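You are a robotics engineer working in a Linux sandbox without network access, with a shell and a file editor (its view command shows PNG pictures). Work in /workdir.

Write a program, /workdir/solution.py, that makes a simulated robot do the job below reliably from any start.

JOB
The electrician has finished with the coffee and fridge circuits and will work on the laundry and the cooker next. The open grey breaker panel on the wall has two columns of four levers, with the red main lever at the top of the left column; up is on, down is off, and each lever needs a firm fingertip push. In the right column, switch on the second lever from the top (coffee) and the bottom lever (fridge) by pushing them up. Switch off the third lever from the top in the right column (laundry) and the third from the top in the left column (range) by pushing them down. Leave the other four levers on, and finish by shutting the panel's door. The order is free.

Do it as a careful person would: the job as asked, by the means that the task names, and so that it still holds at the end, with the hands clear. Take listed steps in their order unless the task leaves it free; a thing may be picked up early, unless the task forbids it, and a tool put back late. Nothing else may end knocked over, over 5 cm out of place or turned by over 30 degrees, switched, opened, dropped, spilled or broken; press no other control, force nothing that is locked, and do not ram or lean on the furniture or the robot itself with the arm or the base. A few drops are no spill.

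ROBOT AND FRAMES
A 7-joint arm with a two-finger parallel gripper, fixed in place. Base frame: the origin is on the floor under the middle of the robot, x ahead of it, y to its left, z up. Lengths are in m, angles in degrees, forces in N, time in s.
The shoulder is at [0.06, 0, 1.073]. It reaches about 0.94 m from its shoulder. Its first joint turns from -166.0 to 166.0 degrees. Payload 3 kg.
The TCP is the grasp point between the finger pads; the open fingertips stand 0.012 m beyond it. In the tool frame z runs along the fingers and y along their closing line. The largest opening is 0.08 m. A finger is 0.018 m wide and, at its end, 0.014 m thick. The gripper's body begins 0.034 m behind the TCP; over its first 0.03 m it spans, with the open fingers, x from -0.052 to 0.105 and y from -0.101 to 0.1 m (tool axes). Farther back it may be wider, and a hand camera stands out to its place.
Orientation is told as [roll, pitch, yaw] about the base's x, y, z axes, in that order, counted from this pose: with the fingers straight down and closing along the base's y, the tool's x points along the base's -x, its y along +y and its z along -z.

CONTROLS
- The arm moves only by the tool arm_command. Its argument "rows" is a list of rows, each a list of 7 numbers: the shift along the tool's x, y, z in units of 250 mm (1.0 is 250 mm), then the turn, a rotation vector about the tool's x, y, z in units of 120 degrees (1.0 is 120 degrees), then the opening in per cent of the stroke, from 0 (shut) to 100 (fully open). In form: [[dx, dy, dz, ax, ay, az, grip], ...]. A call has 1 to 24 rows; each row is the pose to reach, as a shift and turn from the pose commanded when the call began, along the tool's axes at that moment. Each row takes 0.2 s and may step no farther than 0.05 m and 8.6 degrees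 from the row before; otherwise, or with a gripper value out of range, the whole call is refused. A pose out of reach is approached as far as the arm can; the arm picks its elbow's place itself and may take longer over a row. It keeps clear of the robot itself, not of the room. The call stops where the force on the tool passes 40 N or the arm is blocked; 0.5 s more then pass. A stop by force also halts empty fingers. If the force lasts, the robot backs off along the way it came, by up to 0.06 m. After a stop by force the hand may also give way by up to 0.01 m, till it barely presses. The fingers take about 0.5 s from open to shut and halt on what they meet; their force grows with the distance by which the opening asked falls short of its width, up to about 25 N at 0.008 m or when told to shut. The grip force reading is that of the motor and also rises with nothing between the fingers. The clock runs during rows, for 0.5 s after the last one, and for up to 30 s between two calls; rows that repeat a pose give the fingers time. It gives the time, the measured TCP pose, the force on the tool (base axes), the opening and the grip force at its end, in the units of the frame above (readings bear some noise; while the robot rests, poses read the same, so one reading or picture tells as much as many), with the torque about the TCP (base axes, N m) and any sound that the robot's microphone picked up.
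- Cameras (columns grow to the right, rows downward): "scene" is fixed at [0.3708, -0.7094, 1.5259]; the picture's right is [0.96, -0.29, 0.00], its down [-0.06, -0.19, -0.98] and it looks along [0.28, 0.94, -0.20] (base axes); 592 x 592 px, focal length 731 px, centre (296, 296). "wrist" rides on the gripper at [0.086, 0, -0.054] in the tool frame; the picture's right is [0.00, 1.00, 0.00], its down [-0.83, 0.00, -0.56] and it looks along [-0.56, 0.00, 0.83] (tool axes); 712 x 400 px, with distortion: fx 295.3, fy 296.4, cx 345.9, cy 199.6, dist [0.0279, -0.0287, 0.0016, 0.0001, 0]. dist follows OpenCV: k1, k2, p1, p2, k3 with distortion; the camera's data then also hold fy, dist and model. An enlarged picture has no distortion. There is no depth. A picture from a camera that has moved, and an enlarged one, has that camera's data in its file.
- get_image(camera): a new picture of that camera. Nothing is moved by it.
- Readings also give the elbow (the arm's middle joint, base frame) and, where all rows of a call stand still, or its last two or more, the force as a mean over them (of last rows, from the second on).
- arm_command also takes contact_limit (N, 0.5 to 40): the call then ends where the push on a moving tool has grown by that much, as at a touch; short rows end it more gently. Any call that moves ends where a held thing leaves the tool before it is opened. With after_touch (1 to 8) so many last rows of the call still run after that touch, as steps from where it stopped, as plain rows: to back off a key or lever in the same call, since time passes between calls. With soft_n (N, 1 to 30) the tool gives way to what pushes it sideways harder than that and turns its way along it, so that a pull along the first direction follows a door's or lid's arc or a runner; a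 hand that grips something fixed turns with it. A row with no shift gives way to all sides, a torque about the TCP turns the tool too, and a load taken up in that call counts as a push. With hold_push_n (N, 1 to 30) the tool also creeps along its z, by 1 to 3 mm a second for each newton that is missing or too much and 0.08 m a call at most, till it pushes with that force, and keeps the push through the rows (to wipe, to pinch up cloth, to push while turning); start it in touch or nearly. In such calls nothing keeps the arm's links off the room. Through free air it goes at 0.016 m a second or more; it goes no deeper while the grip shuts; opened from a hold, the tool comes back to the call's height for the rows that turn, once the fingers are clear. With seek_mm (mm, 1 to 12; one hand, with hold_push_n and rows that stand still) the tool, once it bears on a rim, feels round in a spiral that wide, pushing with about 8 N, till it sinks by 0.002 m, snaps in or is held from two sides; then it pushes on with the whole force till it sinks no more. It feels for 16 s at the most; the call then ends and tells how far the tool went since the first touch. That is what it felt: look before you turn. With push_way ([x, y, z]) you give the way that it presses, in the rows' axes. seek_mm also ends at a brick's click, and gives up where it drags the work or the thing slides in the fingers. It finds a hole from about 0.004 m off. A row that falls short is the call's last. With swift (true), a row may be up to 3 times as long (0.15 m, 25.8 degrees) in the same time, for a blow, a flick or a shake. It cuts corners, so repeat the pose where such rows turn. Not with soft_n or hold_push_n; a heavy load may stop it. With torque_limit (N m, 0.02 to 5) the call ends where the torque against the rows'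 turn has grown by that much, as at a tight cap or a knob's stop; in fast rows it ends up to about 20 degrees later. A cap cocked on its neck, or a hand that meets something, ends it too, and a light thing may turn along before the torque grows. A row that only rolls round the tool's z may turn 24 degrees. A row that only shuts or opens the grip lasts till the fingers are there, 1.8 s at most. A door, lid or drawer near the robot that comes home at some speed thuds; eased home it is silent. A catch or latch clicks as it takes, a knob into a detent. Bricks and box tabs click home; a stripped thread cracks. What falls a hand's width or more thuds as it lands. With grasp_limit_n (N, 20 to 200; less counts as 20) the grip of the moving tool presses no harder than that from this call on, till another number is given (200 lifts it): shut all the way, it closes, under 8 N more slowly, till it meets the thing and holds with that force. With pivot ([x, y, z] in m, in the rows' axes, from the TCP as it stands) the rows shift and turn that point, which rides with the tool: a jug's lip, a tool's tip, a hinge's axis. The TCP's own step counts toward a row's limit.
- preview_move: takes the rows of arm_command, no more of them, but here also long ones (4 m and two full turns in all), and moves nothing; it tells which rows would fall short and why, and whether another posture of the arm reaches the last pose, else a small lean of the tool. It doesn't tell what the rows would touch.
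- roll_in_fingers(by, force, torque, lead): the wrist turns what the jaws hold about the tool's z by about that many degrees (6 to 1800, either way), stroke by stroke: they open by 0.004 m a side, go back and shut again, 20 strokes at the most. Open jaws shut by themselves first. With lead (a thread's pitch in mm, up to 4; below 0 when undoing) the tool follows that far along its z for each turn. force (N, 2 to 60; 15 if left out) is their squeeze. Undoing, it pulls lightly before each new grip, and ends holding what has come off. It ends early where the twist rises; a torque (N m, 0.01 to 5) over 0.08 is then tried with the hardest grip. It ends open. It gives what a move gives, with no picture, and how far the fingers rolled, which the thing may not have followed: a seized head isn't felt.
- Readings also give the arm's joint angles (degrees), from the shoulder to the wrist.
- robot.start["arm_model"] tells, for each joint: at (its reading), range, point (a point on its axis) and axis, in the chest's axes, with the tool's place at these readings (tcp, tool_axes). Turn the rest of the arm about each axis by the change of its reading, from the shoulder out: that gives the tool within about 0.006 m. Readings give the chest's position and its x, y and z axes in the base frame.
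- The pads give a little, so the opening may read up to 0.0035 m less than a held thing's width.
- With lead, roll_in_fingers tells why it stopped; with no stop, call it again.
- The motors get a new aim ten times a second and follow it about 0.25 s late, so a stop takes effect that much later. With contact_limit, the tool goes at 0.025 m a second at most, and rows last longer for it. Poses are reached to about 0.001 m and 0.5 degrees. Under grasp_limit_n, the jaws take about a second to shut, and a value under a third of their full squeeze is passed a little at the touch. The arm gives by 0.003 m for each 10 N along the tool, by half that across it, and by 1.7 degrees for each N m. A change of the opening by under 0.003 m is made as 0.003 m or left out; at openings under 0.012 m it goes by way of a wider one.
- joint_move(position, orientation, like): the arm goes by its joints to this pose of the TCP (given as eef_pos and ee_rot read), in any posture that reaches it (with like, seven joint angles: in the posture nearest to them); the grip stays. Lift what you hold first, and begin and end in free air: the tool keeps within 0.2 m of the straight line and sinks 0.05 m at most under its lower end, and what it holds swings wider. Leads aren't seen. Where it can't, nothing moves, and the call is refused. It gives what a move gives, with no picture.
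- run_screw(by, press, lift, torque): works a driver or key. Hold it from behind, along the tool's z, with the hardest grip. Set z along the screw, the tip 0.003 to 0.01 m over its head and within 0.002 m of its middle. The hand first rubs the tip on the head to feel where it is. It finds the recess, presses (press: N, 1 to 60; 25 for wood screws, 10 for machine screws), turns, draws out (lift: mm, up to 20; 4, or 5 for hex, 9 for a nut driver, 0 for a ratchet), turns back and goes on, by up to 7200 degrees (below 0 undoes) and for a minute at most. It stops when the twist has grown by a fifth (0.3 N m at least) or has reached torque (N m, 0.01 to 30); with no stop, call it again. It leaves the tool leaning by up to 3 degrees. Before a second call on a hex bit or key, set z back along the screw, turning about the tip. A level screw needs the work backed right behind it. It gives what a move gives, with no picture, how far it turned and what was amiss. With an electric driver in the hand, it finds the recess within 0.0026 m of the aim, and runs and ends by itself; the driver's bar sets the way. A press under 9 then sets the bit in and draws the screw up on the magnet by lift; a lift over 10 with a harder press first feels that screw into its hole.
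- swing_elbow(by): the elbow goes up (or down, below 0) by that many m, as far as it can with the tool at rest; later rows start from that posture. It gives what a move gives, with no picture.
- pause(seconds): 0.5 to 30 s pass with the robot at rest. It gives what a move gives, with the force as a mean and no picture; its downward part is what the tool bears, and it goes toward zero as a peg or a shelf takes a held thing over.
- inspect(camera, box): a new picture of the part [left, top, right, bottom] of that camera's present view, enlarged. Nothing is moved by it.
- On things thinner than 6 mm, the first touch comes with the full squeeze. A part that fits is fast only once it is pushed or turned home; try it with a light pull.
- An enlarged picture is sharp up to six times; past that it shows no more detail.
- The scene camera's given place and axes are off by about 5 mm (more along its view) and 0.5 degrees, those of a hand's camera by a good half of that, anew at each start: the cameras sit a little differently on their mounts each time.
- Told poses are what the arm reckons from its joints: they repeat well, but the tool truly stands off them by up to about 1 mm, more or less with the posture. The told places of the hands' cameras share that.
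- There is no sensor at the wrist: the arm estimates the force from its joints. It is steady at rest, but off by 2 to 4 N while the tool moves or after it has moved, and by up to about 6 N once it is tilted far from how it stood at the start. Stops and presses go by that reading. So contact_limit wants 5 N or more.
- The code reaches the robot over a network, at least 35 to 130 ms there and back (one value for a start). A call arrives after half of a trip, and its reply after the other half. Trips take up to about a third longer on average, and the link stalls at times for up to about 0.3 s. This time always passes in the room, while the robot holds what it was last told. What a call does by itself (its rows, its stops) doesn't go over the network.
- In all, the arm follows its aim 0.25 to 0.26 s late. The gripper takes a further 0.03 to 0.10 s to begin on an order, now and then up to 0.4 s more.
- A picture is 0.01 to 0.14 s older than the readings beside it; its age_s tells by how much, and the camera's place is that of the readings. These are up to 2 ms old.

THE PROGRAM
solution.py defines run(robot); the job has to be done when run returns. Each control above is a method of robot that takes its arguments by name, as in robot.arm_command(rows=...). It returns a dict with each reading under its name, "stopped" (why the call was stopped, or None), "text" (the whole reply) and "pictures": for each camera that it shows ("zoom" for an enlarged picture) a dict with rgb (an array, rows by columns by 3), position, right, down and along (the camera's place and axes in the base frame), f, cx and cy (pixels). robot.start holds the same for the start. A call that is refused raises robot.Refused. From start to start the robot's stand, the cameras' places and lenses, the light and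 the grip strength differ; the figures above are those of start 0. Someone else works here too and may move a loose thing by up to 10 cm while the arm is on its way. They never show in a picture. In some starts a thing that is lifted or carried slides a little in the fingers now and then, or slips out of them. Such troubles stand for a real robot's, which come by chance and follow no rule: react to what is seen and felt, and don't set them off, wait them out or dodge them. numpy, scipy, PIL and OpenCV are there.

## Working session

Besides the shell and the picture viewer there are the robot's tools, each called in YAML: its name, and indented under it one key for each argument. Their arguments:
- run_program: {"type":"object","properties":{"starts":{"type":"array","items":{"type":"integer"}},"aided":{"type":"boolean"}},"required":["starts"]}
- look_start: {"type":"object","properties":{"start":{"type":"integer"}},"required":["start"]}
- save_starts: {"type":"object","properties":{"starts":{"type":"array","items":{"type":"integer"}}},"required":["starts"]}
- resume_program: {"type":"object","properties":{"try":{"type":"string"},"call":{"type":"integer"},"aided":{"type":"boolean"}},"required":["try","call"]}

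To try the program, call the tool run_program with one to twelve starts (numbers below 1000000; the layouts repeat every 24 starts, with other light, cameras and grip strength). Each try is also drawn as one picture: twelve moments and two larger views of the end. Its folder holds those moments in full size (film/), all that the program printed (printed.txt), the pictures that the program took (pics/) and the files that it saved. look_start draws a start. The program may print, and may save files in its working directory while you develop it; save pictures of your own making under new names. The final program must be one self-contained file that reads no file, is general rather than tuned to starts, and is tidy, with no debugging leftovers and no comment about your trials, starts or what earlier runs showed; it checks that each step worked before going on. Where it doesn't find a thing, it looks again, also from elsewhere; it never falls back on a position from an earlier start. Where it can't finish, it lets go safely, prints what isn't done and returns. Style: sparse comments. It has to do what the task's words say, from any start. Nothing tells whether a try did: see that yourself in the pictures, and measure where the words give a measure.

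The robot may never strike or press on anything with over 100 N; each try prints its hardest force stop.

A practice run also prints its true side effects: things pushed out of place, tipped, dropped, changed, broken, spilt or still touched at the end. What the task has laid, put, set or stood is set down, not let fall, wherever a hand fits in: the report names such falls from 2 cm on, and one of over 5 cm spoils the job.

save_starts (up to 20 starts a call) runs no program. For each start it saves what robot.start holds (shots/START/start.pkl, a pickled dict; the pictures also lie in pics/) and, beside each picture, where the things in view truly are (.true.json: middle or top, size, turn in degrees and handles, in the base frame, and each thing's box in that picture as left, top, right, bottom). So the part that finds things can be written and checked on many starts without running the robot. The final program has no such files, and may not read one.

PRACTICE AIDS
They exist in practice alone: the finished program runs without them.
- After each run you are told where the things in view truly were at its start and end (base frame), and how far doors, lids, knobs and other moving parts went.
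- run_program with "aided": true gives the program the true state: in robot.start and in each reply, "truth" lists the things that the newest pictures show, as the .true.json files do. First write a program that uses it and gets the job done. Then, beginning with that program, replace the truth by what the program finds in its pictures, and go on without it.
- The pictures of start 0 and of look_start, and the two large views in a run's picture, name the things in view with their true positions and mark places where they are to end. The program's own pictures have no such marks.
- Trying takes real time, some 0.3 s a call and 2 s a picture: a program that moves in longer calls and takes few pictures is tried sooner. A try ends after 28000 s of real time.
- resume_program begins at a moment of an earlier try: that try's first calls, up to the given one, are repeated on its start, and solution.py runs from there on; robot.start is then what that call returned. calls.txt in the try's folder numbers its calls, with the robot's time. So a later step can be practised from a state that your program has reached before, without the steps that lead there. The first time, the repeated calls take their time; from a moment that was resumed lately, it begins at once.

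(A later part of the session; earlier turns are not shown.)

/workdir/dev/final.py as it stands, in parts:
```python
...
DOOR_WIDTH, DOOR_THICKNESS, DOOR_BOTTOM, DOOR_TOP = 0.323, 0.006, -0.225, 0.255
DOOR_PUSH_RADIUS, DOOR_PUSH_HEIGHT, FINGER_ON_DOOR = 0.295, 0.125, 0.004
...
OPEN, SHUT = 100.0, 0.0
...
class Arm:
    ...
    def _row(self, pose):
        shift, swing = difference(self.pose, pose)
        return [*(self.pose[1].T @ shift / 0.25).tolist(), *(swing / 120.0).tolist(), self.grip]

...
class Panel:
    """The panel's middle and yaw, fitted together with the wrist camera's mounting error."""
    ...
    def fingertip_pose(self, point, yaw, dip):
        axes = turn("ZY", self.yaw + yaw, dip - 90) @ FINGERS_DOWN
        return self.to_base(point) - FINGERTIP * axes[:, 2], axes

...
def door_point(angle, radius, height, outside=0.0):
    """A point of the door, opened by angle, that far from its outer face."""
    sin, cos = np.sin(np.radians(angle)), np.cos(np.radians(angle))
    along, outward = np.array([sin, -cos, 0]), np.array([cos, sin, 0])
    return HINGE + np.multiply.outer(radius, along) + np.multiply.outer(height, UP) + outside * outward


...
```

View /workdir/runs/006_start14/film.png

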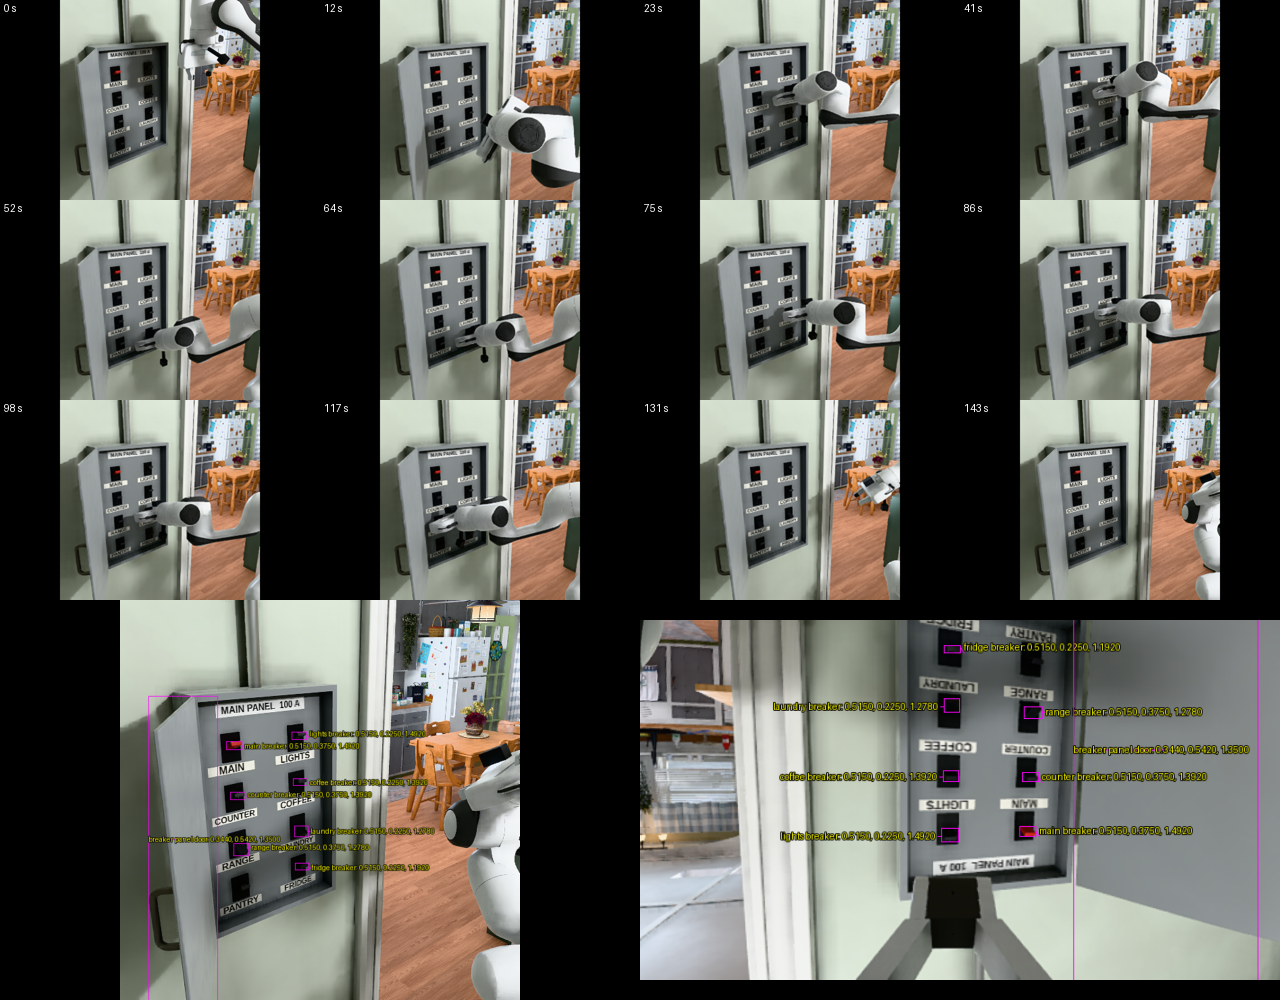

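save_starts:
  starts: [14,19,20,21,22,23,24,25,26,27,28,29,30,31,32,33,34,35,36,38]

```text
shots/14: start.pkl, pics/000_scene.true.json, pics/000_wrist.true.json
shots/19: start.pkl, pics/000_scene.true.json, pics/000_wrist.true.json
shots/20: start.pkl, pics/000_scene.true.json, pics/000_wrist.true.json
shots/21: start.pkl, pics/000_scene.true.json, pics/000_wrist.true.json
shots/22: start.pkl, pics/000_scene.true.json, pics/000_wrist.true.json
shots/23: start.pkl, pics/000_scene.true.json, pics/000_wrist.true.json
shots/24: start.pkl, pics/000_scene.true.json, pics/000_wrist.true.json
shots/25: start.pkl, pics/000_scene.true.json, pics/000_wrist.true.json
shots/26: start.pkl, pics/000_scene.true.json, pics/000_wrist.true.json
shots/27: start.pkl, pics/000_scene.true.json, pics/000_wrist.true.json
shots/28: start.pkl, pics/000_scene.true.json, pics/000_wrist.true.json
shots/29: start.pkl, pics/000_scene.true.json, pics/000_wrist.true.json
shots/30: start.pkl, pics/000_scene.true.json, pics/000_wrist.true.json
shots/31: start.pkl, pics/000_scene.true.json, pics/000_wrist.true.json
shots/32: start.pkl, pics/000_scene.true.json, pics/000_wrist.true.json
shots/33: start.pkl, pics/000_scene.true.json, pics/000_wrist.true.json
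shots/34: start.pkl, pics/000_scene.true.json, pics/000_wrist.true.json
shots/35: start.pkl, pics/000_scene.true.json, pics/000_wrist.true.json
shots/36: start.pkl, pics/000_scene.true.json, pics/000_wrist.true.json
shots/38: start.pkl, pics/000_scene.true.json, pics/000_wrist.true.json
```

```bash
cd /workdir && cat > dev/stands.py <<'E'
import json,glob,pickle,os,numpy as np
for d in sorted(glob.glob('shots/*'),key=lambda s:int(s.split('/')[1])):
    st=pickle.load(open(d+'/start.pkl','rb'))
    t=json.load(open(d+'/pics/000_scene.true.json'))
    things=t if isinstance(t,list) else t.get('things',t)
    out={}
    for th in (things if isinstance(things,list) else things.values()):
        out[th.get('name')]=th
    c=out.get('coffee breaker',{}); r=out.get('range breaker',{}); dr=out.get('breaker panel door',{})
    print(d, c.get('middle'), r.get('middle'), dr.get('middle'), np.round(st['eef_pos'],3), np.round(st['pictures']['scene']['position'],2), st['chest position'] if 'chest position' in st else '')
E
python3 dev/stands.py || head -c 1500 shots/14/pics/000_scene.true.json
```

```text
shots/0 None None None [ 0.316 -0.202  1.464] [ 0.37 -0.71  1.53] [0.0, -0.0, 1.073]
shots/1 None None None [0.335 0.018 1.464] [ 0.13 -0.82  1.72] [-0.0002, 0.0001, 1.073]
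shots/2 None None None [0.299 0.153 1.464] [ 0.41 -0.62  1.59] [0.0001, -0.0, 1.073]
shots/3 None None None [ 0.328 -0.073  1.463] [ 0.6  -0.65  1.64] [-0.0002, 0.0001, 1.0729]
shots/4 None None None [0.202 0.269 1.489] [ 0.18 -0.57  1.49] [0.0001, -0.0001, 1.0727]
shots/5 None None None [ 0.291 -0.168  1.464] [ 0.42 -0.66  1.64] [-0.0002, 0.0001, 1.0731]
shots/6 None None None [0.264 0.208 1.464] [ 0.44 -0.64  1.69] [0.0, 0.0, 1.0732]
shots/7 None None None [ 0.309 -0.131  1.464] [ 0.42 -0.65  1.5 ] [-0.0001, 0.0001, 1.0728]
shots/8 None None None [0.31 0.13 1.49] [ 0.31 -0.97  1.58] [-0.0, 0.0001, 1.0729]
shots/9 None None None [0.281 0.183 1.501] [ 0.02 -0.49  1.61] [-0.0002, -0.0002, 1.073]
shots/10 None None None [ 0.336 -0.013  1.503] [ 0.55 -0.6   1.5 ] [0.0001, 0.0, 1.0731]
shots/11 None None None [ 0.324 -0.089  1.464] [ 0.12 -0.51  1.54] [-0.0002, 0.0001, 1.0728]
shots/14 None None None [0.297 0.157 1.49 ] [-0.25  0.78  1.67] [0.0003, 0.0, 1.073]
shots/19 None None None [ 0.322 -0.094  1.465] [-0.05 -0.81  1.54] [-0.0001, -0.0003, 1.0729]
shots/20 None None None [0.257 0.216 1.464] [ 0.6  -0.6   1.69] [-0.0, 0.0, 1.073]
shots/21 None None None [0.32  0.102 1.486] [ 0.07 -0.48  1.54] [-0.0001, -0.0002, 1.0729]
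shots/22 None None None [ 0.321 -0.1    1.515] [ 0.37 -0.6   1.63] [0.0001, -0.0001, 1.0729]
shots/23 None None None [0.251 0.222 1.464] [ 0.2  -0.6   1.52] [0.0, -0.0, 1.0732]
shots/24 None None None [ 0.312 -0.123  1.502] [ 0.25 -0.64  1.51] [0.0001, -0.0001, 1.0729]
shots/25 None None None [ 0.334 -0.035  1.464] [-0.22  0.95  1.73] [-0.0001, -0.0001, 1.073]
shots/26 None None None [0.237 0.237 1.464] [ 0.19 -0.59  1.55] [0.0001, 0.0, 1.073]
shots/27 None None None [0.268 0.202 1.464] [ 0.04 -0.48  1.68] [-0.0, 0.0001, 1.073]
shots/28 None None None [0.247 0.228 1.497] [ 0.44 -0.59  1.6 ] [0.0001, -0.0, 1.0731]
shots/29 None None None [0.27  0.2   1.464] [ 0.42 -0.63  1.6 ] [-0.0001, -0.0001, 1.0729]
shots/30 None None None [ 0.284 -0.256  1.464] [-0.    0.67  1.53] [0.0, 0.0001, 1.073]
shots/31 None None None [0.219 0.254 1.505] [ 0.26 -0.56  1.62] [-0.0002, 0.0001, 1.0731]
shots/32 None None None [0.29  0.169 1.487] [-0.05  0.61  1.69] [0.0001, -0.0001, 1.073]
shots/33 None None None [0.331 0.056 1.464] [ 0.18 -0.58  1.57] [0.0001, 0.0, 1.0732]
shots/34 None None None [ 0.291 -0.168  1.464] [ 0.37 -0.68  1.5 ] [-0.0, 0.0001, 1.073]
shots/35 None None None [0.281 0.184 1.464] [-0.15 -0.74  1.71] [0.0, 0.0002, 1.0728]
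shots/36 None None None [0.333 0.048 1.463] [ 0.6  -0.67  1.58] [-0.0001, 0.0, 1.073]
shots/38 None None None [0.078 0.327 1.464] [-0.47  1.12  1.69] [0.0, -0.0, 1.073]
```

```bash
cd /workdir && head -c 900 shots/14/pics/000_scene.true.json; echo; cat dev/kin.py
```

```text
{"time_s": 0.0, "things": [{"name": "coffee breaker", "centre": [0.515, 0.225, 1.378], "handles": [[0.508, 0.225, 1.375]], "moves": "turns", "axis": [0.0, 1.0, 0.0], "pivot": [0.53, 0.225, 1.385], "now": -25.0, "shut_open": [-25.0, 25.0], "box": [256, 270, 277, 286]}, {"name": "fridge breaker", "centre": [0.515, 0.225, 1.178], "handles": [[0.508, 0.225, 1.175]], "moves": "turns", "axis": [0.0, 1.0, 0.0], "pivot": [0.53, 0.225, 1.185], "now": -25.0, "shut_open": [-25.0, 25.0], "box": [259, 393, 279, 410]}, {"name": "laundry breaker", "centre": [0.515, 0.225, 1.292], "handles": [[0.508, 0.225, 1.295]], "moves": "turns", "axis": [0.0, 1.0, 0.0], "pivot": [0.53, 0.225, 1.285], "now": 25.0, "shut_open": [-25.0, 25.0], "box": [258, 329, 278, 338]}, {"name": "range breaker", "centre": [0.515, 0.375, 1.292], "handles": [[0.508, 0.375, 1.295]], "moves": "turns", "axis": [0.0, 1.0, 0.0], "pivot": 
import pickle, numpy as np, sys
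sys.path.insert(0,'/workdir/dev')
from motion import *
from scipy.optimize import least_squares
np.set_printoptions(precision=3,suppress=True,linewidth=160)
M=pickle.load(open('/workdir/shots/0/start.pkl','rb'))['arm_model']
AT=np.array(M['at']);RG=np.array(M['range']);PT=np.array(M['point'])+[0,0,1.073];AX=np.array(M['axis']);AX/=np.linalg.norm(AX,axis=1)[:,None]
TCP=np.array(M['tcp'])+[0,0,1.073];TA=np.array(M['tool_axes']).T
def fk(q):
    R=np.eye(3);t=np.zeros(3);pts=[]
    Rs=Rot.from_rotvec(AX*np.radians(np.array(q)-AT)[:,None]).as_matrix()
    for i in range(7):
        pts.append(R@PT[i]+t)
        t=t+R@(PT[i]-Rs[i]@PT[i]);R=R@Rs[i]
    return R@TCP+t,R@TA,np.array(pts)
def ik(p,R,q0,w=0.0):
    mid=RG.mean(1);half=(RG[:,1]-RG[:,0])/2
    def f(q):
        a,b,_=fk(q)
        return np.r_[(a-p)*1000,Rot.from_matrix(R.T@b).as_rotvec()*300,(q-q0)*0.002,w*((q-mid)/half)**4]
    r=least_squares(f,np.clip(q0,RG[:,0]+.1,RG[:,1]-.1),bounds=(RG[:,0],RG[:,1]))
    return r.x,np.linalg.norm(r.fun[:6])
def margin(q): return np.minimum(q-RG[:,0],RG[:,1]-q).min()
def sols(p,R,n=25):
    rng=np.random.default_rng(0);out=[]
    for k in range(n):
        q,e=ik(np.array(p),R,rng.uniform(RG[:,0],RG[:,1]),1.0)
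        if e<1 and not any(np.abs(q-o).max()<12 for o in out): out.append(q)
    return sorted(out,key=lambda q:-margin(q))
if __name__=='__main__':
    print(fk([-89.2, -37.4, 67.6, 112.6, 132.9, 30.5, -100.0]))
    for name,p,R in [('fridge',[0.75,-0.075,1.16],attitude(0,5)),('coffee',[0.75,-0.075,1.36],attitude(0,5)),('range',[0.75,0.175,1.31],attitude(15,5)),
       ('door120',[0.47,0.45,1.25],attitude(-50,10)),('door120 hi',[0.47,0.45,1.5],attitude(-50,10)),('door90',[0.425,0.162,1.25],attitude(-35,10)),('door90 hi',[0.425,0.162,1.5],attitude(-35,10)),('door60',[0.465,0.02,1.25],attitude(-20,20)),('door60 hi',[0.465,0.02,1.5],attitude(-20,20)),('door0',[0.725,-0.138,1.25],attitude(0,20)),('door0 hi',[0.725,-0.138,1.5],attitude(0,20))]:
        print(name)
        for q in sols(p,R)[:5]: print('  ',q.round(0),'m',margin(q).round(0),'elbow',fk(q)[2][3],'wrist',fk(q)[2][4])
```

```bash
cd /workdir && cat > dev/stands.py <<'E'
import json,glob,pickle,os,sys,collections,numpy as np
groups=collections.defaultdict(list)
for d in sorted(glob.glob('shots/*'),key=lambda s:int(s.split('/')[1])):
    n=int(d.split('/')[1])
    t=json.load(open(d+'/pics/000_scene.true.json'))['things']+json.load(open(d+'/pics/000_wrist.true.json'))['things']
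    out={th['name']:th for th in t}
    dr=out.get('breaker panel door'); c=out.get('coffee breaker')
    key=(tuple(np.round(np.array(c['pivot'])+[0,0.075,-0.05],2).tolist()) if c else None, tuple(np.round(c['axis'],2).tolist()) if c else None, dr['now'] if dr else None)
    groups[key].append(n)
for k,v in sorted(groups.items(),key=str): print(k,v)
E
python3 dev/stands.py
```

```text
((0.53, 0.3, 1.34), (0.0, 1.0, 0.0), 120.0) [14, 38]
((0.78, 0.0, 1.34), (0.0, 1.0, 0.0), 120.0) [0, 3, 6, 9, 24, 27, 30, 33, 36]
((0.78, 0.05, 1.34), (0.0, 1.0, 0.0), 120.0) [2, 5, 8, 11, 20, 21, 22, 23, 26, 29, 32, 35]
((0.78, 0.1, 1.34), (0.0, 1.0, 0.0), 120.0) [1, 4, 7, 10, 19, 25, 28, 31, 34]
```

save_starts:
  starts: [37,39,40,41,42,43,44,45,46,47,48,49,50,51,52,53,54,55,56,57]

```text
shots/37: start.pkl, pics/000_scene.true.json, pics/000_wrist.true.json
shots/39: start.pkl, pics/000_scene.true.json, pics/000_wrist.true.json
shots/40: start.pkl, pics/000_scene.true.json, pics/000_wrist.true.json
shots/41: start.pkl, pics/000_scene.true.json, pics/000_wrist.true.json
shots/42: start.pkl, pics/000_scene.true.json, pics/000_wrist.true.json
shots/43: start.pkl, pics/000_scene.true.json, pics/000_wrist.true.json
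shots/44: start.pkl, pics/000_scene.true.json, pics/000_wrist.true.json
shots/45: start.pkl, pics/000_scene.true.json, pics/000_wrist.true.json
shots/46: start.pkl, pics/000_scene.true.json, pics/000_wrist.true.json
shots/47: start.pkl, pics/000_scene.true.json, pics/000_wrist.true.json
shots/48: start.pkl, pics/000_scene.true.json, pics/000_wrist.true.json
shots/49: start.pkl, pics/000_scene.true.json, pics/000_wrist.true.json
shots/50: start.pkl, pics/000_scene.true.json, pics/000_wrist.true.json
shots/51: start.pkl, pics/000_scene.true.json, pics/000_wrist.true.json
shots/52: start.pkl, pics/000_scene.true.json, pics/000_wrist.true.json
shots/53: start.pkl, pics/000_scene.true.json, pics/000_wrist.true.json
shots/54: start.pkl, pics/000_scene.true.json, pics/000_wrist.true.json
shots/55: start.pkl, pics/000_scene.true.json, pics/000_wrist.true.json
shots/56: start.pkl, pics/000_scene.true.json, pics/000_wrist.true.json
shots/57: start.pkl, pics/000_scene.true.json, pics/000_wrist.true.json
```

save_starts:
  starts: [58,59,60,61,62,63,64,65,66,67,68,69,70,71,72,73,74,75,76,77]

```text
shots/58: start.pkl, pics/000_scene.true.json, pics/000_wrist.true.json
shots/59: start.pkl, pics/000_scene.true.json, pics/000_wrist.true.json
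shots/60: start.pkl, pics/000_scene.true.json, pics/000_wrist.true.json
shots/61: start.pkl, pics/000_scene.true.json, pics/000_wrist.true.json
shots/62: start.pkl, pics/000_scene.true.json, pics/000_wrist.true.json
shots/63: start.pkl, pics/000_scene.true.json, pics/000_wrist.true.json
shots/64: start.pkl, pics/000_scene.true.json, pics/000_wrist.true.json
shots/65: start.pkl, pics/000_scene.true.json, pics/000_wrist.true.json
shots/66: start.pkl, pics/000_scene.true.json, pics/000_wrist.true.json
shots/67: start.pkl, pics/000_scene.true.json, pics/000_wrist.true.json
shots/68: start.pkl, pics/000_scene.true.json, pics/000_wrist.true.json
shots/69: start.pkl, pics/000_scene.true.json, pics/000_wrist.true.json
shots/70: start.pkl, pics/000_scene.true.json, pics/000_wrist.true.json
shots/71: start.pkl, pics/000_scene.true.json, pics/000_wrist.true.json
shots/72: start.pkl, pics/000_scene.true.json, pics/000_wrist.true.json
shots/73: start.pkl, pics/000_scene.true.json, pics/000_wrist.true.json
shots/74: start.pkl, pics/000_scene.true.json, pics/000_wrist.true.json
shots/75: start.pkl, pics/000_scene.true.json, pics/000_wrist.true.json
shots/76: start.pkl, pics/000_scene.true.json, pics/000_wrist.true.json
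shots/77: start.pkl, pics/000_scene.true.json, pics/000_wrist.true.json
```

```bash
cd /workdir && python3 dev/stands.py; python3 - <<'E'
import glob,pickle,numpy as np
from PIL import Image
ims=[]
for n in [14,38,62,25,30,32]:
    st=pickle.load(open(f'shots/{n}/start.pkl','rb'))
    a=Image.fromarray(np.asarray(st['pictures']['scene']['rgb'],np.uint8)).resize((420,420))
    ims.append(a)
    print(n,np.round(st['eef_pos'],3),st['ee_rot'],st['joint angles'],np.round(st['pictures']['scene']['position'],2))
W=Image.new('RGB',(420*3,840))
for i,a in enumerate(ims): W.paste(a,(420*(i%3),420*(i//3)))
W.save('dev/scenes_b.png')
E
```

```text
((0.53, 0.3, 1.34), (0.0, 1.0, 0.0), 120.0) [14, 38, 62]
((0.78, 0.0, 1.34), (0.0, 1.0, 0.0), 120.0) [0, 3, 6, 9, 24, 27, 30, 33, 36, 48, 51, 54, 57, 60, 72, 75]
((0.78, 0.05, 1.34), (0.0, 1.0, 0.0), 120.0) [2, 5, 8, 11, 20, 21, 22, 23, 26, 29, 32, 35, 40, 42, 44, 45, 46, 47, 50, 53, 56, 59, 64, 66, 68, 69, 70, 71, 74, 77]
((0.78, 0.1, 1.34), (0.0, 1.0, 0.0), 120.0) [1, 4, 7, 10, 19, 25, 28, 31, 34, 37, 39, 41, 43, 49, 52, 55, 58, 61, 63, 65, 67, 73, 76]
14 [0.297 0.157 1.49 ] [-0.1, -0.1, 0.1] [30.5, -24.3, 1.6, 76.1, 0.7, 128.2, 32.3] [-0.25  0.78  1.67]
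38 [0.078 0.327 1.464] [0.0, 0.0, -0.2] [66.9, -22.9, 11.8, 79.9, 5.4, 122.4, 80.8] [-0.47  1.12  1.69]
62 [0.149 0.301 1.464] [0.0, 0.0, 0.0] [57.3, -24.7, 9.1, 81.6, 4.5, 122.7, 68.1] [-0.31  0.71  1.67]
25 [ 0.334 -0.035  1.464] [-0.1, -0.1, 0.0] [-0.3, -29.8, -3.4, 85.8, -2.1, 123.9, -4.4] [-0.22  0.95  1.73]
30 [ 0.284 -0.256  1.464] [-0.1, 0.1, 0.0] [-43.3, -20.0, -3.4, 78.2, -1.5, 121.8, -47.3] [-0.    0.67  1.53]
32 [0.29  0.169 1.487] [0.0, 0.0, 0.1] [32.9, -24.7, 1.7, 77.1, 0.9, 127.5, 35.0] [-0.05  0.61  1.69]
```

View /workdir/dev/scenes_b.png

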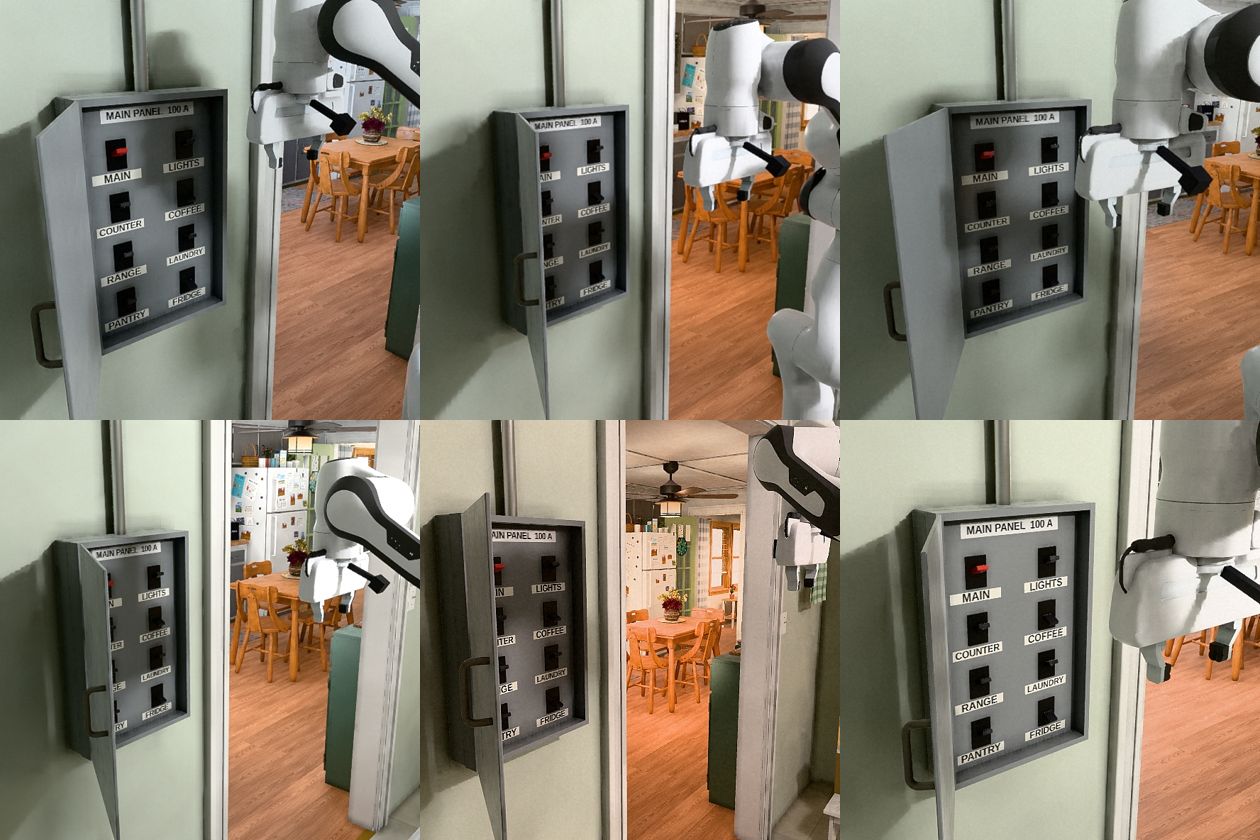

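```bash
cd /workdir && cut -c1-170 runs/006_start14/trace.txt | awk '{ $1=""; print }' | sed 's/, /,/g' | head -120; tail -12 runs/006_start14/calls.txt | cut -c1-150; python3 -c "
import pickle
M=pickle.load(open('shots/0/start.pkl','rb'))['arm_model']
for k,v in M.items(): print(k,v)"
```

```text
 2.8 [0.4021,-0.0009,1.4241] [0.9,2.2,-1.9] [25.9,-63.4,-12.1,137.3,-30.5,50.5,22.2] [-0.154,-0.123,1.2861] []
 3.9 [0.4021,-0.0009,1.424] [1.1,0.8,-2.5] [17.9,-62.3,-8.7,138.1,-21.7,47.5,15.8] [-0.1662,-0.0859,1.2919] ['out of reach,approached as far as th
 5.7 [0.3979,-0.069,1.4214] [0.7,-0.2,-1.7] [31.9,-68.0,-25.3,133.3,-17.5,55.3,-8.7] [-0.1459,-0.17,1.2609] []
 7.4 [0.3976,-0.0685,1.4211] [0.5,1.6,-2.0] [-8.3,-56.4,-9.2,132.7,26.3,58.1,-41.5] [-0.1581,0.0179,1.3161] ['out of reach,approached as far as th
 12.1 [0.242,0.3306,1.3598] [1.8,0.1,-3.0] [23.9,-41.5,45.4,119.9,-40.6,90.1,33.1] [-0.1148,-0.013,1.3483] []
 15.1 [0.2873,0.0725,1.3733] [1.6,2.2,-4.2] [58.6,-89.4,-16.8,147.3,-24.4,65.0,5.1] [-0.084,-0.2811,1.1549] []
 17.9 [0.4386,0.2286,1.3497] [0.2,0.5,-3.5] [23.0,-42.6,13.6,135.5,-42.7,46.0,64.2] [-0.0901,-0.0429,1.36] []
 21.0 [0.502,0.2284,1.3499] [-0.4,0.9,-3.5] [19.0,-33.2,12.3,129.4,-45.5,40.9,64.2] [-0.0449,-0.018,1.3819] []
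 22.1 [0.5017,0.2286,1.3521] [-0.1,-0.1,-3.8] [19.0,-33.2,12.3,129.2,-45.3,41.1,64.0] [-0.0449,-0.018,1.3819] []
 23.3 [0.5017,0.2284,1.3547] [1.0,-0.6,-1.5] [19.1,-33.1,12.2,128.8,-45.1,41.3,63.7] [-0.0449,-0.018,1.3819] []
 24.4 [0.5021,0.2285,1.3571] [1.7,-0.5,-3.9] [19.1,-33.1,12.2,128.5,-44.9,41.6,63.4] [-0.0449,-0.018,1.3819] []
 25.6 [0.502,0.2283,1.3597] [1.8,-0.1,-4.6] [19.2,-33.0,12.1,128.1,-44.7,41.8,63.1] [-0.0449,-0.018,1.3819] []
 26.7 [0.5021,0.2283,1.3618] [1.6,0.2,-3.7] [19.3,-33.0,12.1,127.8,-44.6,42.0,62.8] [-0.0439,-0.018,1.382] []
 27.9 [0.5022,0.2283,1.362] [-0.6,0.1,-10.4] [19.3,-32.9,12.1,127.7,-44.4,42.3,62.6] [-0.0439,-0.018,1.382] []
 29.1 [0.5022,0.2283,1.3621] [-2.6,-0.4,-15.0] [19.4,-32.9,12.1,127.6,-44.2,42.4,62.4] [-0.0439,-0.018,1.382] []
 30.2 [0.5022,0.2283,1.3621] [-4.9,-0.8,-21.5] [19.3,-32.9,12.1,127.5,-44.2,42.6,62.2] [-0.0439,-0.018,1.382] []
 31.4 [0.5021,0.2283,1.3622] [-4.8,-2.0,-25.1] [19.4,-32.8,12.2,127.4,-44.1,42.9,62.0] [-0.0429,-0.018,1.382] []
 32.5 [0.5009,0.2281,1.3641] [-7.9,0.8,-29.8] [19.5,-32.9,12.2,127.2,-43.8,43.3,61.7] [-0.044,-0.0177,1.3819] []
 33.7 [0.4994,0.2282,1.3679] [-5.9,0.3,-27.2] [19.6,-33.1,12.2,126.9,-43.7,43.7,61.5] [-0.0449,-0.0191,1.382] []
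 34.8 [0.4981,0.2284,1.3718] [-7.7,-0.3,-24.2] [19.7,-33.2,12.2,126.5,-43.5,44.0,61.2] [-0.0449,-0.0191,1.382] []
 36.0 [0.4977,0.2282,1.3748] [-6.0,1.1,-21.9] [19.8,-33.2,12.2,126.1,-43.2,44.3,60.9] [-0.0449,-0.0191,1.382] []
 37.1 [0.4973,0.2282,1.3781] [-4.2,-0.9,-21.6] [19.8,-33.2,12.1,125.7,-43.0,44.5,60.5] [-0.0449,-0.0191,1.382] []
 38.3 [0.4975,0.2282,1.38] [-4.5,-0.1,-20.9] [19.9,-33.1,12.1,125.4,-42.9,44.7,60.3] [-0.0449,-0.0191,1.382] []
 39.4 [0.4983,0.2284,1.3832] [-5.8,-0.6,-20.6] [19.9,-33.0,12.1,124.9,-42.7,45.0,60.0] [-0.0438,-0.019,1.3819] []
 40.6 [0.4986,0.2281,1.3858] [-2.0,-0.2,-26.2] [19.9,-32.9,12.0,124.5,-42.6,45.2,59.8] [-0.0432,-0.0191,1.3819] []
 41.7 [0.4986,0.2281,1.3859] [-5.3,-0.5,-35.5] [19.9,-32.8,12.0,124.5,-42.5,45.2,59.7] [-0.0432,-0.0191,1.3819] []
 43.2 [0.4968,0.2287,1.3816] [0.8,-1.0,-1.6] [19.6,-33.3,12.3,125.6,-43.1,44.2,60.8] [-0.0458,-0.0189,1.3808] []
 44.6 [0.4389,0.228,1.3811] [0.6,-1.3,-4.3] [23.2,-41.7,13.4,130.9,-41.0,48.9,61.0] [-0.0849,-0.0419,1.3618] []
 46.8 [0.4389,0.2287,1.1499] [0.2,-0.3,-2.0] [9.9,-40.8,24.9,156.6,-61.3,25.2,93.1] [-0.094,0.0079,1.3609] []
 49.8 [0.5026,0.2282,1.15] [0.9,-0.2,-2.4] [0.1,-29.7,27.6,147.6,-70.7,21.4,98.3] [-0.033,0.038,1.384] []
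 51.0 [0.5025,0.2281,1.1523] [1.7,0.2,-4.7] [0.4,-29.9,27.3,147.6,-70.1,21.5,97.6] [-0.0341,0.0369,1.3839] []
 52.1 [0.5023,0.2282,1.1544] [0.4,-0.9,-5.4] [0.6,-30.0,27.1,147.5,-69.6,21.6,97.0] [-0.0351,0.037,1.383] []
 53.3 [0.5023,0.2283,1.1575] [0.4,0.0,-4.9] [1.0,-30.2,26.7,147.4,-69.0,21.8,96.2] [-0.0359,0.0351,1.3829] []
 54.4 [0.5019,0.2287,1.1603] [3.3,-0.2,-4.6] [1.4,-30.4,26.4,147.3,-68.2,22.0,95.4] [-0.037,0.0342,1.3831] []
 55.6 [0.5019,0.2287,1.1618] [2.1,-0.1,-6.5] [1.6,-30.5,26.3,147.3,-67.8,22.1,94.9] [-0.0381,0.034,1.383] []
 56.8 [0.502,0.2287,1.1619] [-0.5,0.2,-17.2] [1.7,-30.5,26.1,147.3,-67.5,22.2,94.6] [-0.0381,0.0331,1.383] []
 57.9 [0.5019,0.2287,1.162] [-1.0,0.8,-22.2] [1.9,-30.5,26.0,147.3,-67.2,22.3,94.2] [-0.0381,0.0331,1.383] []
 59.0 [0.5013,0.2284,1.1632] [-4.2,0.4,-26.2] [2.2,-30.6,25.7,147.3,-66.7,22.5,93.5] [-0.0379,0.0318,1.3828] []
 60.2 [0.4995,0.2285,1.1665] [-6.2,1.1,-24.0] [2.7,-31.1,25.4,147.4,-65.9,22.7,92.7] [-0.0409,0.0312,1.3821] []
 61.4 [0.4984,0.2285,1.1699] [-9.0,-0.4,-23.5] [3.1,-31.5,25.1,147.4,-65.2,22.9,92.0] [-0.043,0.029,1.3811] []
 62.5 [0.4975,0.2285,1.1727] [-3.3,-0.1,-21.6] [3.5,-31.8,24.8,147.4,-64.5,23.1,91.3] [-0.0451,0.0281,1.381] []
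 63.7 [0.4974,0.2286,1.1751] [-1.6,-0.5,-21.8] [3.9,-32.0,24.5,147.3,-64.0,23.3,90.7] [-0.046,0.0269,1.381] []
 64.8 [0.4973,0.2287,1.1782] [-1.9,-0.1,-19.3] [4.2,-32.1,24.2,147.2,-63.4,23.6,90.0] [-0.0468,0.0259,1.381] []
 66.0 [0.4975,0.2288,1.1812] [-1.6,2.3,-19.5] [4.5,-32.2,24.0,147.0,-62.8,23.8,89.3] [-0.047,0.0251,1.381] []
 67.1 [0.4977,0.2285,1.183] [-2.2,2.4,-20.3] [4.7,-32.3,23.8,146.9,-62.5,24.0,88.9] [-0.047,0.0251,1.381] []
 68.3 [0.4985,0.2285,1.1858] [-1.2,3.3,-23.5] [4.9,-32.3,23.5,146.6,-62.0,24.2,88.3] [-0.0469,0.0241,1.38] []
 69.4 [0.4985,0.2285,1.1859] [-3.4,3.6,-32.7] [5.1,-32.3,23.4,146.6,-61.8,24.2,87.9] [-0.047,0.0228,1.3807] []
 71.4 [0.497,0.2285,1.1806] [0.1,1.3,-2.6] [4.1,-32.3,24.3,147.1,-63.2,23.5,89.9] [-0.0479,0.0261,1.3801] []
 73.5 [0.4393,0.2282,1.1815] [1.6,-0.1,-2.8] [13.1,-42.2,21.9,154.6,-56.4,28.3,86.4] [-0.098,-0.0051,1.359] []
 75.2 [0.4382,0.2283,1.321] [0.1,1.7,-3.5] [13.0,-47.2,20.1,144.1,-55.1,33.0,77.8] [-0.1207,-0.0129,1.345] []
 78.3 [0.5007,0.228,1.3211] [1.7,-0.2,-1.8] [7.0,-36.9,20.2,137.2,-61.7,28.3,81.6] [-0.07,0.0131,1.3719] []
 79.4 [0.5005,0.2284,1.3187] [3.1,0.4,-3.2] [6.8,-36.9,20.4,137.5,-62.0,28.2,82.0] [-0.071,0.0131,1.372] []
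 80.6 [0.5004,0.2284,1.3161] [2.2,0.0,-4.9] [6.7,-36.9,20.6,137.7,-62.3,28.0,82.5] [-0.0708,0.0142,1.3721] []
 81.8 [0.5007,0.2283,1.314] [1.7,0.6,-3.4] [6.5,-36.9,20.7,137.9,-62.6,27.8,82.9] [-0.0712,0.0151,1.3719] []
 82.9 [0.5004,0.2285,1.3122] [1.5,-0.4,-1.2] [6.3,-37.0,20.9,138.1,-62.9,27.6,83.3] [-0.0712,0.0151,1.3719] []
 84.1 [0.5003,0.2286,1.3121] [3.7,-0.9,5.7] [6.0,-37.1,21.1,138.2,-63.4,27.3,83.8] [-0.071,0.0159,1.3722] []
 85.2 [0.5001,0.2286,1.3115] [5.1,-1.6,10.2] [5.8,-37.2,21.2,138.4,-63.6,27.2,84.1] [-0.072,0.0168,1.3711] []
 86.4 [0.4987,0.2285,1.3093] [1.0,-1.9,10.8] [5.8,-37.3,21.3,138.7,-63.8,27.1,84.4] [-0.0732,0.0169,1.3709] []
 87.5 [0.4985,0.2286,1.3083] [2.2,-1.9,11.6] [5.6,-37.4,21.5,138.8,-64.0,27.0,84.8] [-0.0732,0.0169,1.3709] []
 88.7 [0.4975,0.2288,1.306] [-1.7,-2.2,13.6] [5.5,-37.6,21.7,139.2,-64.3,26.9,85.2] [-0.0738,0.0179,1.3699] []
 89.8 [0.4964,0.2285,1.3025] [-4.1,-3.0,14.1] [5.4,-37.7,21.8,139.6,-64.5,26.8,85.7] [-0.0748,0.0181,1.3699] []
 91.0 [0.4961,0.2287,1.3001] [-3.5,-2.2,13.3] [5.3,-37.8,22.0,139.9,-64.7,26.6,86.1] [-0.0748,0.0181,1.3699] []
 92.2 [0.4962,0.2285,1.2969] [-0.5,1.4,12.2] [5.0,-37.8,22.1,140.2,-65.2,26.2,86.8] [-0.076,0.0189,1.369] []
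 93.3 [0.4962,0.2285,1.2945] [2.7,0.7,12.1] [4.7,-37.8,22.4,140.4,-65.6,26.0,87.4] [-0.0761,0.02,1.3689] []
 94.5 [0.4966,0.2285,1.2921] [2.0,0.4,11.4] [4.5,-37.8,22.6,140.6,-66.0,25.9,87.9] [-0.0749,0.0208,1.369] []
 95.6 [0.4969,0.2285,1.2908] [3.1,0.5,14.4] [4.2,-37.8,22.8,140.7,-66.5,25.6,88.6] [-0.0749,0.0219,1.369] []
 96.8 [0.4969,0.2285,1.2907] [3.4,0.2,19.5] [3.9,-37.8,23.0,140.7,-66.9,25.5,89.0] [-0.0761,0.0229,1.3691] []
 98.1 [0.4987,0.2287,1.2962] [2.2,0.6,-4.6] [5.1,-37.3,22.0,139.9,-64.5,26.5,85.9] [-0.0729,0.0191,1.3709] []
 99.5 [0.4384,0.2282,1.2961] [3.1,1.9,-3.6] [12.0,-47.4,21.1,146.9,-57.8,31.1,81.7] [-0.1231,-0.0078,1.3441] []
 101.2 [0.4383,0.374,1.3211] [1.7,0.8,-2.5] [16.0,-32.1,24.3,133.7,-60.5,18.6,79.0] [-0.0501,0.0041,1.381] []
 104.2 [0.5008,0.3744,1.3212] [4.3,-0.3,-2.3] [9.5,-23.1,25.6,126.3,-66.2,15.2,81.0] [-0.001,0.0261,1.393] []
 105.4 [0.5007,0.3741,1.3191] [3.9,0.7,-1.9] [9.3,-23.1,25.8,126.4,-66.7,15.0,81.6] [-0.001,0.0261,1.393] []
 106.6 [0.5007,0.3741,1.3165] [3.9,0.1,-1.4] [8.9,-23.1,26.0,126.6,-67.3,14.8,82.3] [-0.001,0.0271,1.3932] []
 107.7 [0.5007,0.3742,1.3139] [2.7,1.6,-1.5] [8.6,-23.1,26.3,126.8,-67.9,14.7,83.0] [-0.0009,0.0279,1.3932] []
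 108.9 [0.5006,0.3741,1.3123] [2.2,0.3,1.6] [8.2,-23.1,26.6,126.9,-68.6,14.5,83.7] [-0.0009,0.0279,1.3932] []
 110.0 [0.5005,0.3741,1.3122] [4.0,0.8,7.9] [7.8,-23.2,26.9,126.9,-69.3,14.2,84.7] [-0.0012,0.0291,1.3919] []
 111.2 [0.5004,0.3741,1.3121] [4.8,1.5,12.4] [7.5,-23.3,27.1,126.9,-69.9,14.1,85.3] [-0.0019,0.03,1.3921] []
 112.3 [0.5003,0.374,1.3119] [5.7,2.1,16.3] [7.2,-23.3,27.3,126.9,-70.4,14.0,86.0] [-0.0019,0.03,1.3921] []
 113.5 [0.4988,0.3742,1.3093] [3.2,1.6,17.2] [7.0,-23.5,27.5,127.2,-70.9,13.8,86.7] [-0.003,0.031,1.3918] []
 114.6 [0.4981,0.3742,1.3079] [0.9,1.0,17.7] [6.7,-23.6,27.9,127.4,-71.7,13.7,87.3] [-0.0042,0.0309,1.3922] []
 115.8 [0.4971,0.3741,1.3052] [-1.2,0.8,17.5] [6.4,-23.7,28.1,127.6,-72.3,13.6,88.1] [-0.0052,0.0318,1.3919] []
 117.0 [0.4965,0.3741,1.3033] [-0.1,2.7,17.3] [6.2,-23.8,28.3,127.8,-72.8,13.5,88.7] [-0.0048,0.0319,1.391] []
 118.1 [0.4963,0.3742,1.3007] [-0.1,-0.1,17.5] [6.0,-23.9,28.6,128.0,-73.4,13.5,89.2] [-0.0051,0.0331,1.391] []
 119.3 [0.4961,0.3742,1.2981] [1.3,1.6,16.4] [5.7,-23.9,28.9,128.2,-74.1,13.4,90.1] [-0.0062,0.034,1.3911] []
 120.4 [0.4959,0.3744,1.2956] [2.0,3.2,17.8] [5.4,-23.9,29.2,128.3,-74.8,13.3,90.8] [-0.0062,0.034,1.3911] []
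 121.6 [0.4962,0.3744,1.2934] [5.9,5.5,19.1] [5.0,-23.9,29.5,128.4,-75.7,13.0,91.8] [-0.005,0.035,1.3912] []
 122.9 [0.4964,0.3743,1.2914] [5.5,5.6,20.6] [4.6,-23.8,29.7,128.4,-76.5,12.9,92.6] [-0.0051,0.0361,1.391] []
 124.0 [0.4963,0.3741,1.2903] [6.1,3.6,25.3] [4.3,-23.9,30.1,128.4,-77.3,12.9,93.5] [-0.0058,0.037,1.3911] []
 125.2 [0.4962,0.3741,1.2903] [4.3,2.5,28.6] [4.1,-23.9,30.2,128.4,-77.7,12.9,93.9] [-0.005,0.0371,1.3911] []
 126.7 [0.4969,0.3745,1.2959] [0.5,2.2,-2.7] [6.5,-23.6,28.3,128.3,-72.1,13.7,87.9] [-0.004,0.0321,1.3919] []
 128.1 [0.4385,0.3738,1.2958] [1.7,0.7,-4.0] [12.6,-32.3,27.0,135.7,-65.0,16.3,84.6] [-0.052,0.013,1.3791] []
 131.1 [0.3009,0.0316,1.3747] [2.0,2.7,-3.6] [62.0,-92.9,-22.6,143.6,-25.0,70.1,-3.4] [-0.062,-0.2969,1.133] []
 132.9 [0.1916,0.0031,1.3877] [3.0,0.4,-2.1] [44.8,-98.7,-10.5,141.6,-10.3,82.2,-4.0] [-0.1601,-0.239,1.1052] []
 135.1 [0.1916,0.0038,1.3877] [0.8,2.1,-1.4] [-13.5,-84.9,-13.5,139.5,31.2,92.8,-48.7] [-0.2441,0.053,1.181] ['out of reach,approached as far as t
 138.2 [0.17,0.1333,1.436] [2.2,-0.5,-4.9] [27.3,-87.5,12.7,139.0,-5.3,69.6,18.1] [-0.226,-0.127,1.167] ["out of reach,approached as far as the ar
 141.4 [0.1694,0.1328,1.4364] [0.5,1.0,-2.6] [148.6,-67.0,3.4,129.1,-74.2,141.9,80.0] [0.2781,-0.1391,1.272] ['out of reach,approached as far as t
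 142.2 [0.1701,0.1337,1.4364] [1.9,-0.2,-3.9] [148.2,-66.7,3.2,129.0,-74.2,141.9,80.1] [0.2771,-0.1399,1.274] ["out of reach,approached as far as
 143.0 [0.1668,0.1331,1.438] [3.2,0.5,-4.4] [148.0,-66.2,3.5,128.6,-73.8,141.9,80.3] [0.2738,-0.1399,1.2759] ["out of reach,approached as far as t
93 125.2 s arm_command
94 126.7 s arm_command
95 128.1 s arm_command
96 131.1 s arm_command
97 131.1 s get_image
98 132.9 s arm_command
99 133.0 s get_image
100 135.1 s swing_elbow
101 138.2 s arm_command
102 141.4 s swing_elbow
103 142.2 s arm_command
104 143.0 s arm_command
at [-14.86, -23.38, -13.6, 80.05, -6.36, 122.58, -30.78]
range [[-164.0, 164.0], [-99.0, 99.0], [-164.0, 164.0], [6.0, 174.0], [-164.0, 164.0], [-33.0, 179.0], [-209.0, 119.0]]
point [[0.06, 0.0, 0.0], [0.06, 0.0, 0.0], [-0.0612, 0.0322, 0.2901], [0.005, -0.0055, 0.3219], [0.2403, -0.1564, 0.5977], [0.2403, -0.1564, 0.5977], [0.3159, -0.2015, 0.4907]]
axis [[0.0, 0.0, 1.0], [0.2564, 0.9666, 0.0], [-0.3836, 0.1017, 0.9179], [0.4578, 0.8841, 0.0933], [0.7237, -0.4316, 0.5385], [0.5122, 0.8589, 0.0], [0.0, 0.0, -1.0]]
slides [False, False, False, False, False, False, False]
tcp [0.3159, -0.2015, 0.3907]
tool_axes [[-1.0, 0.0004, 0.0], [0.0004, 1.0, 0.0], [0.0, 0.0, -1.0]]
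```

```bash
cd /workdir && cat > dev/exp_tail.py <<'E'

def run(robot):
    arm = Arm(robot)
    arm.grip = SHUT
    panel = Panel([0.53, 0.3, 1.335, 0, 0,0,0,0,0,0])
    def hand(at, yaw, dip, outside=0.0, beyond=0.0):
        a = np.radians(at + yaw - 90)
        hook, lean = max(a, 0), min(a, 0)
        t = 0.014*np.cos(lean) - 0.004*np.sin(lean)
        r = DOOR_WIDTH - 0.028*np.cos(hook) + t*np.sin(hook)
        o = 0.028*np.sin(hook) + t*np.cos(hook)
        return panel.fingertip_pose(door_point(at, r + beyond, DOOR_PUSH_HEIGHT, o + outside), yaw, dip)
    first = True
    for yaw, dip in ((-30, 25), (0, 25), (0, 10), (15, 25), (15, 10), (15, 0)):
        poses = [hand(95, yaw, dip, beyond=0.09), hand(120, yaw, dip, beyond=0.09), hand(120, yaw, dip, 0.03, beyond=0.07), hand(120, yaw, dip, 0.03)] + [hand(a, yaw*min(a/90,1), np.interp(a,[30,90],[25,dip])) for a in range(120, -1, -15)]
        r = robot.preview_move(rows=[arm._row(p) for p in poses])
        if first:
            print({k: v for k, v in r.items() if k != "text"}); print(np.round([p[0] for p in poses],3))
            first = False
        print(yaw, dip, r["text"])
E
cat dev/final.py dev/exp_tail.py > solution.py
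```

```text
(no output)
```

resume_program:
  try: "006_start14"
  call: 99

```text
start 14: the program ran to its end; ended at 133 s after 6 calls; force stops 0; side effects: none; picture: runs/010_start14/film.png
truly, at the start (base frame, m): coffee breaker middle [0.515, 0.225, 1.378], turned to -25.0 degrees (shut -25.0, open 25.0); fridge breaker middle [0.515, 0.225, 1.178], turned to -25.0 degrees (shut -25.0, open 25.0); laundry breaker middle [0.515, 0.225, 1.292], turned to 25.0 degrees (shut -25.0, open 25.0); range breaker middle [0.515, 0.375, 1.292], turned to 25.0 degrees (shut -25.0, open 25.0); breaker panel door middle [0.344, 0.542, 1.35], turned to 120.0 degrees (shut 0.0, open 120.0); lights breaker middle [0.515, 0.225, 1.492], turned to 25.0 degrees (shut -25.0, open 25.0); main breaker middle [0.515, 0.375, 1.492], turned to 25.0 degrees (shut -25.0, open 25.0); counter breaker middle [0.515, 0.375, 1.392], turned to 25.0 degrees (shut -25.0, open 25.0); pantry breaker middle [0.515, 0.375, 1.192], turned to 25.0 degrees (shut -25.0, open 25.0)
truly, at the end (base frame, m): coffee breaker middle [0.515, 0.225, 1.392], turned to 25.0 degrees (shut -25.0, open 25.0); fridge breaker middle [0.515, 0.225, 1.192], turned to 25.0 degrees (shut -25.0, open 25.0); laundry breaker middle [0.515, 0.225, 1.278], turned to -25.0 degrees (shut -25.0, open 25.0); range breaker middle [0.515, 0.375, 1.278], turned to -25.0 degrees (shut -25.0, open 25.0); breaker panel door middle [0.344, 0.542, 1.35], turned to 120.0 degrees (shut 0.0, open 120.0); lights breaker middle [0.515, 0.225, 1.492], turned to 25.0 degrees (shut -25.0, open 25.0)
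truly, parts that move: coffee breaker turns from -25 (shut) to 25 (open) degrees: -25 at the start, -25 to 25 on the way, 25 at the end; fridge breaker turns from -25 (shut) to 25 (open) degrees: -25 at the start, -25 to 25 on the way, 25 at the end; laundry breaker turns from -25 (shut) to 25 (open) degrees: 25 at the start, -25 to 25 on the way, -25 at the end; range breaker turns from -25 (shut) to 25 (open) degrees: 25 at the start, -25 to 25 on the way, -25 at the end; breaker panel door turns from 0 (shut) to 120 (open) degrees: 120 at the start, 120 to 120 on the way, 120 at the end; lights breaker turns from -25 (shut) to 25 (open) degrees: 25 at the start, 25 to 25 on the way, 25 at the end; main breaker turns from -25 (shut) to 25 (open) degrees: 25 at the start, 25 to 25 on the way, 25 at the end; counter breaker turns from -25 (shut) to 25 (open) degrees: 25 at the start, 25 to 25 on the way, 25 at the end
{'stopped': None, 'would fall short': "row 1, 2, 3, 4, 5, 6, 7, 8, 9, 10, 11, 12 (row 1: the arm would meet the robot's body; short by 0.374 m and 51.0 degrees; another posture of the arm reaches the last pose)", 'pictures': {}}
[[0.095 0.515 1.465]
 [0.151 0.672 1.465]
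 [0.183 0.688 1.465]
 [0.244 0.653 1.465]
 [0.229 0.627 1.465]
 [0.196 0.558 1.465]
 [0.183 0.482 1.465]
 [0.189 0.403 1.465]
 [0.215 0.329 1.465]
 [0.26  0.264 1.465]
 [0.321 0.213 1.465]
 [0.394 0.18  1.465]
 [0.472 0.167 1.465]]
-30 25 would fall short: row 1, 2, 3, 4, 5, 6, 7, 8, 9, 10, 11, 12 (row 1: the arm would meet the robot's body; short by 0.374 m and 51.0 degrees; another posture of the arm reaches the last pose)
0 25 would fall short: row 1, 2, 3, 4, 5, 6, 7, 8, 9, 10, 11, 12 (row 1: the arm would meet the robot's body; short by 0.345 m and 28.0 degrees; another posture of the arm reaches the last pose)
0 10 would fall short: row 1, 2, 3, 4, 5, 6, 7, 8, 9, 10, 11, 12 (row 1: the arm would meet the robot's body; short by 0.347 m and 32.0 degrees; another posture of the arm reaches the last pose)
15 25 would fall short: row 1, 2, 3, 4, 5, 6, 7, 8, 9, 10, 11 (row 1: the arm would meet the robot's body; short by 0.333 m and 17.0 degrees; another posture of the arm reaches the last pose)
15 10 would fall short: row 1, 2, 3, 4, 5, 6, 7, 8, 9, 10, 11 (row 1: the arm would meet the robot's body; short by 0.333 m and 23.0 degrees; another posture of the arm reaches the last pose)
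15 0 would fall short: row 1, 2, 3, 4, 5, 6, 7, 8, 9, 10, 11, 12 (row 1: the arm would meet the robot's body; short by 0.331 m and 28.0 degrees; another posture of the arm reaches the last pose)
```

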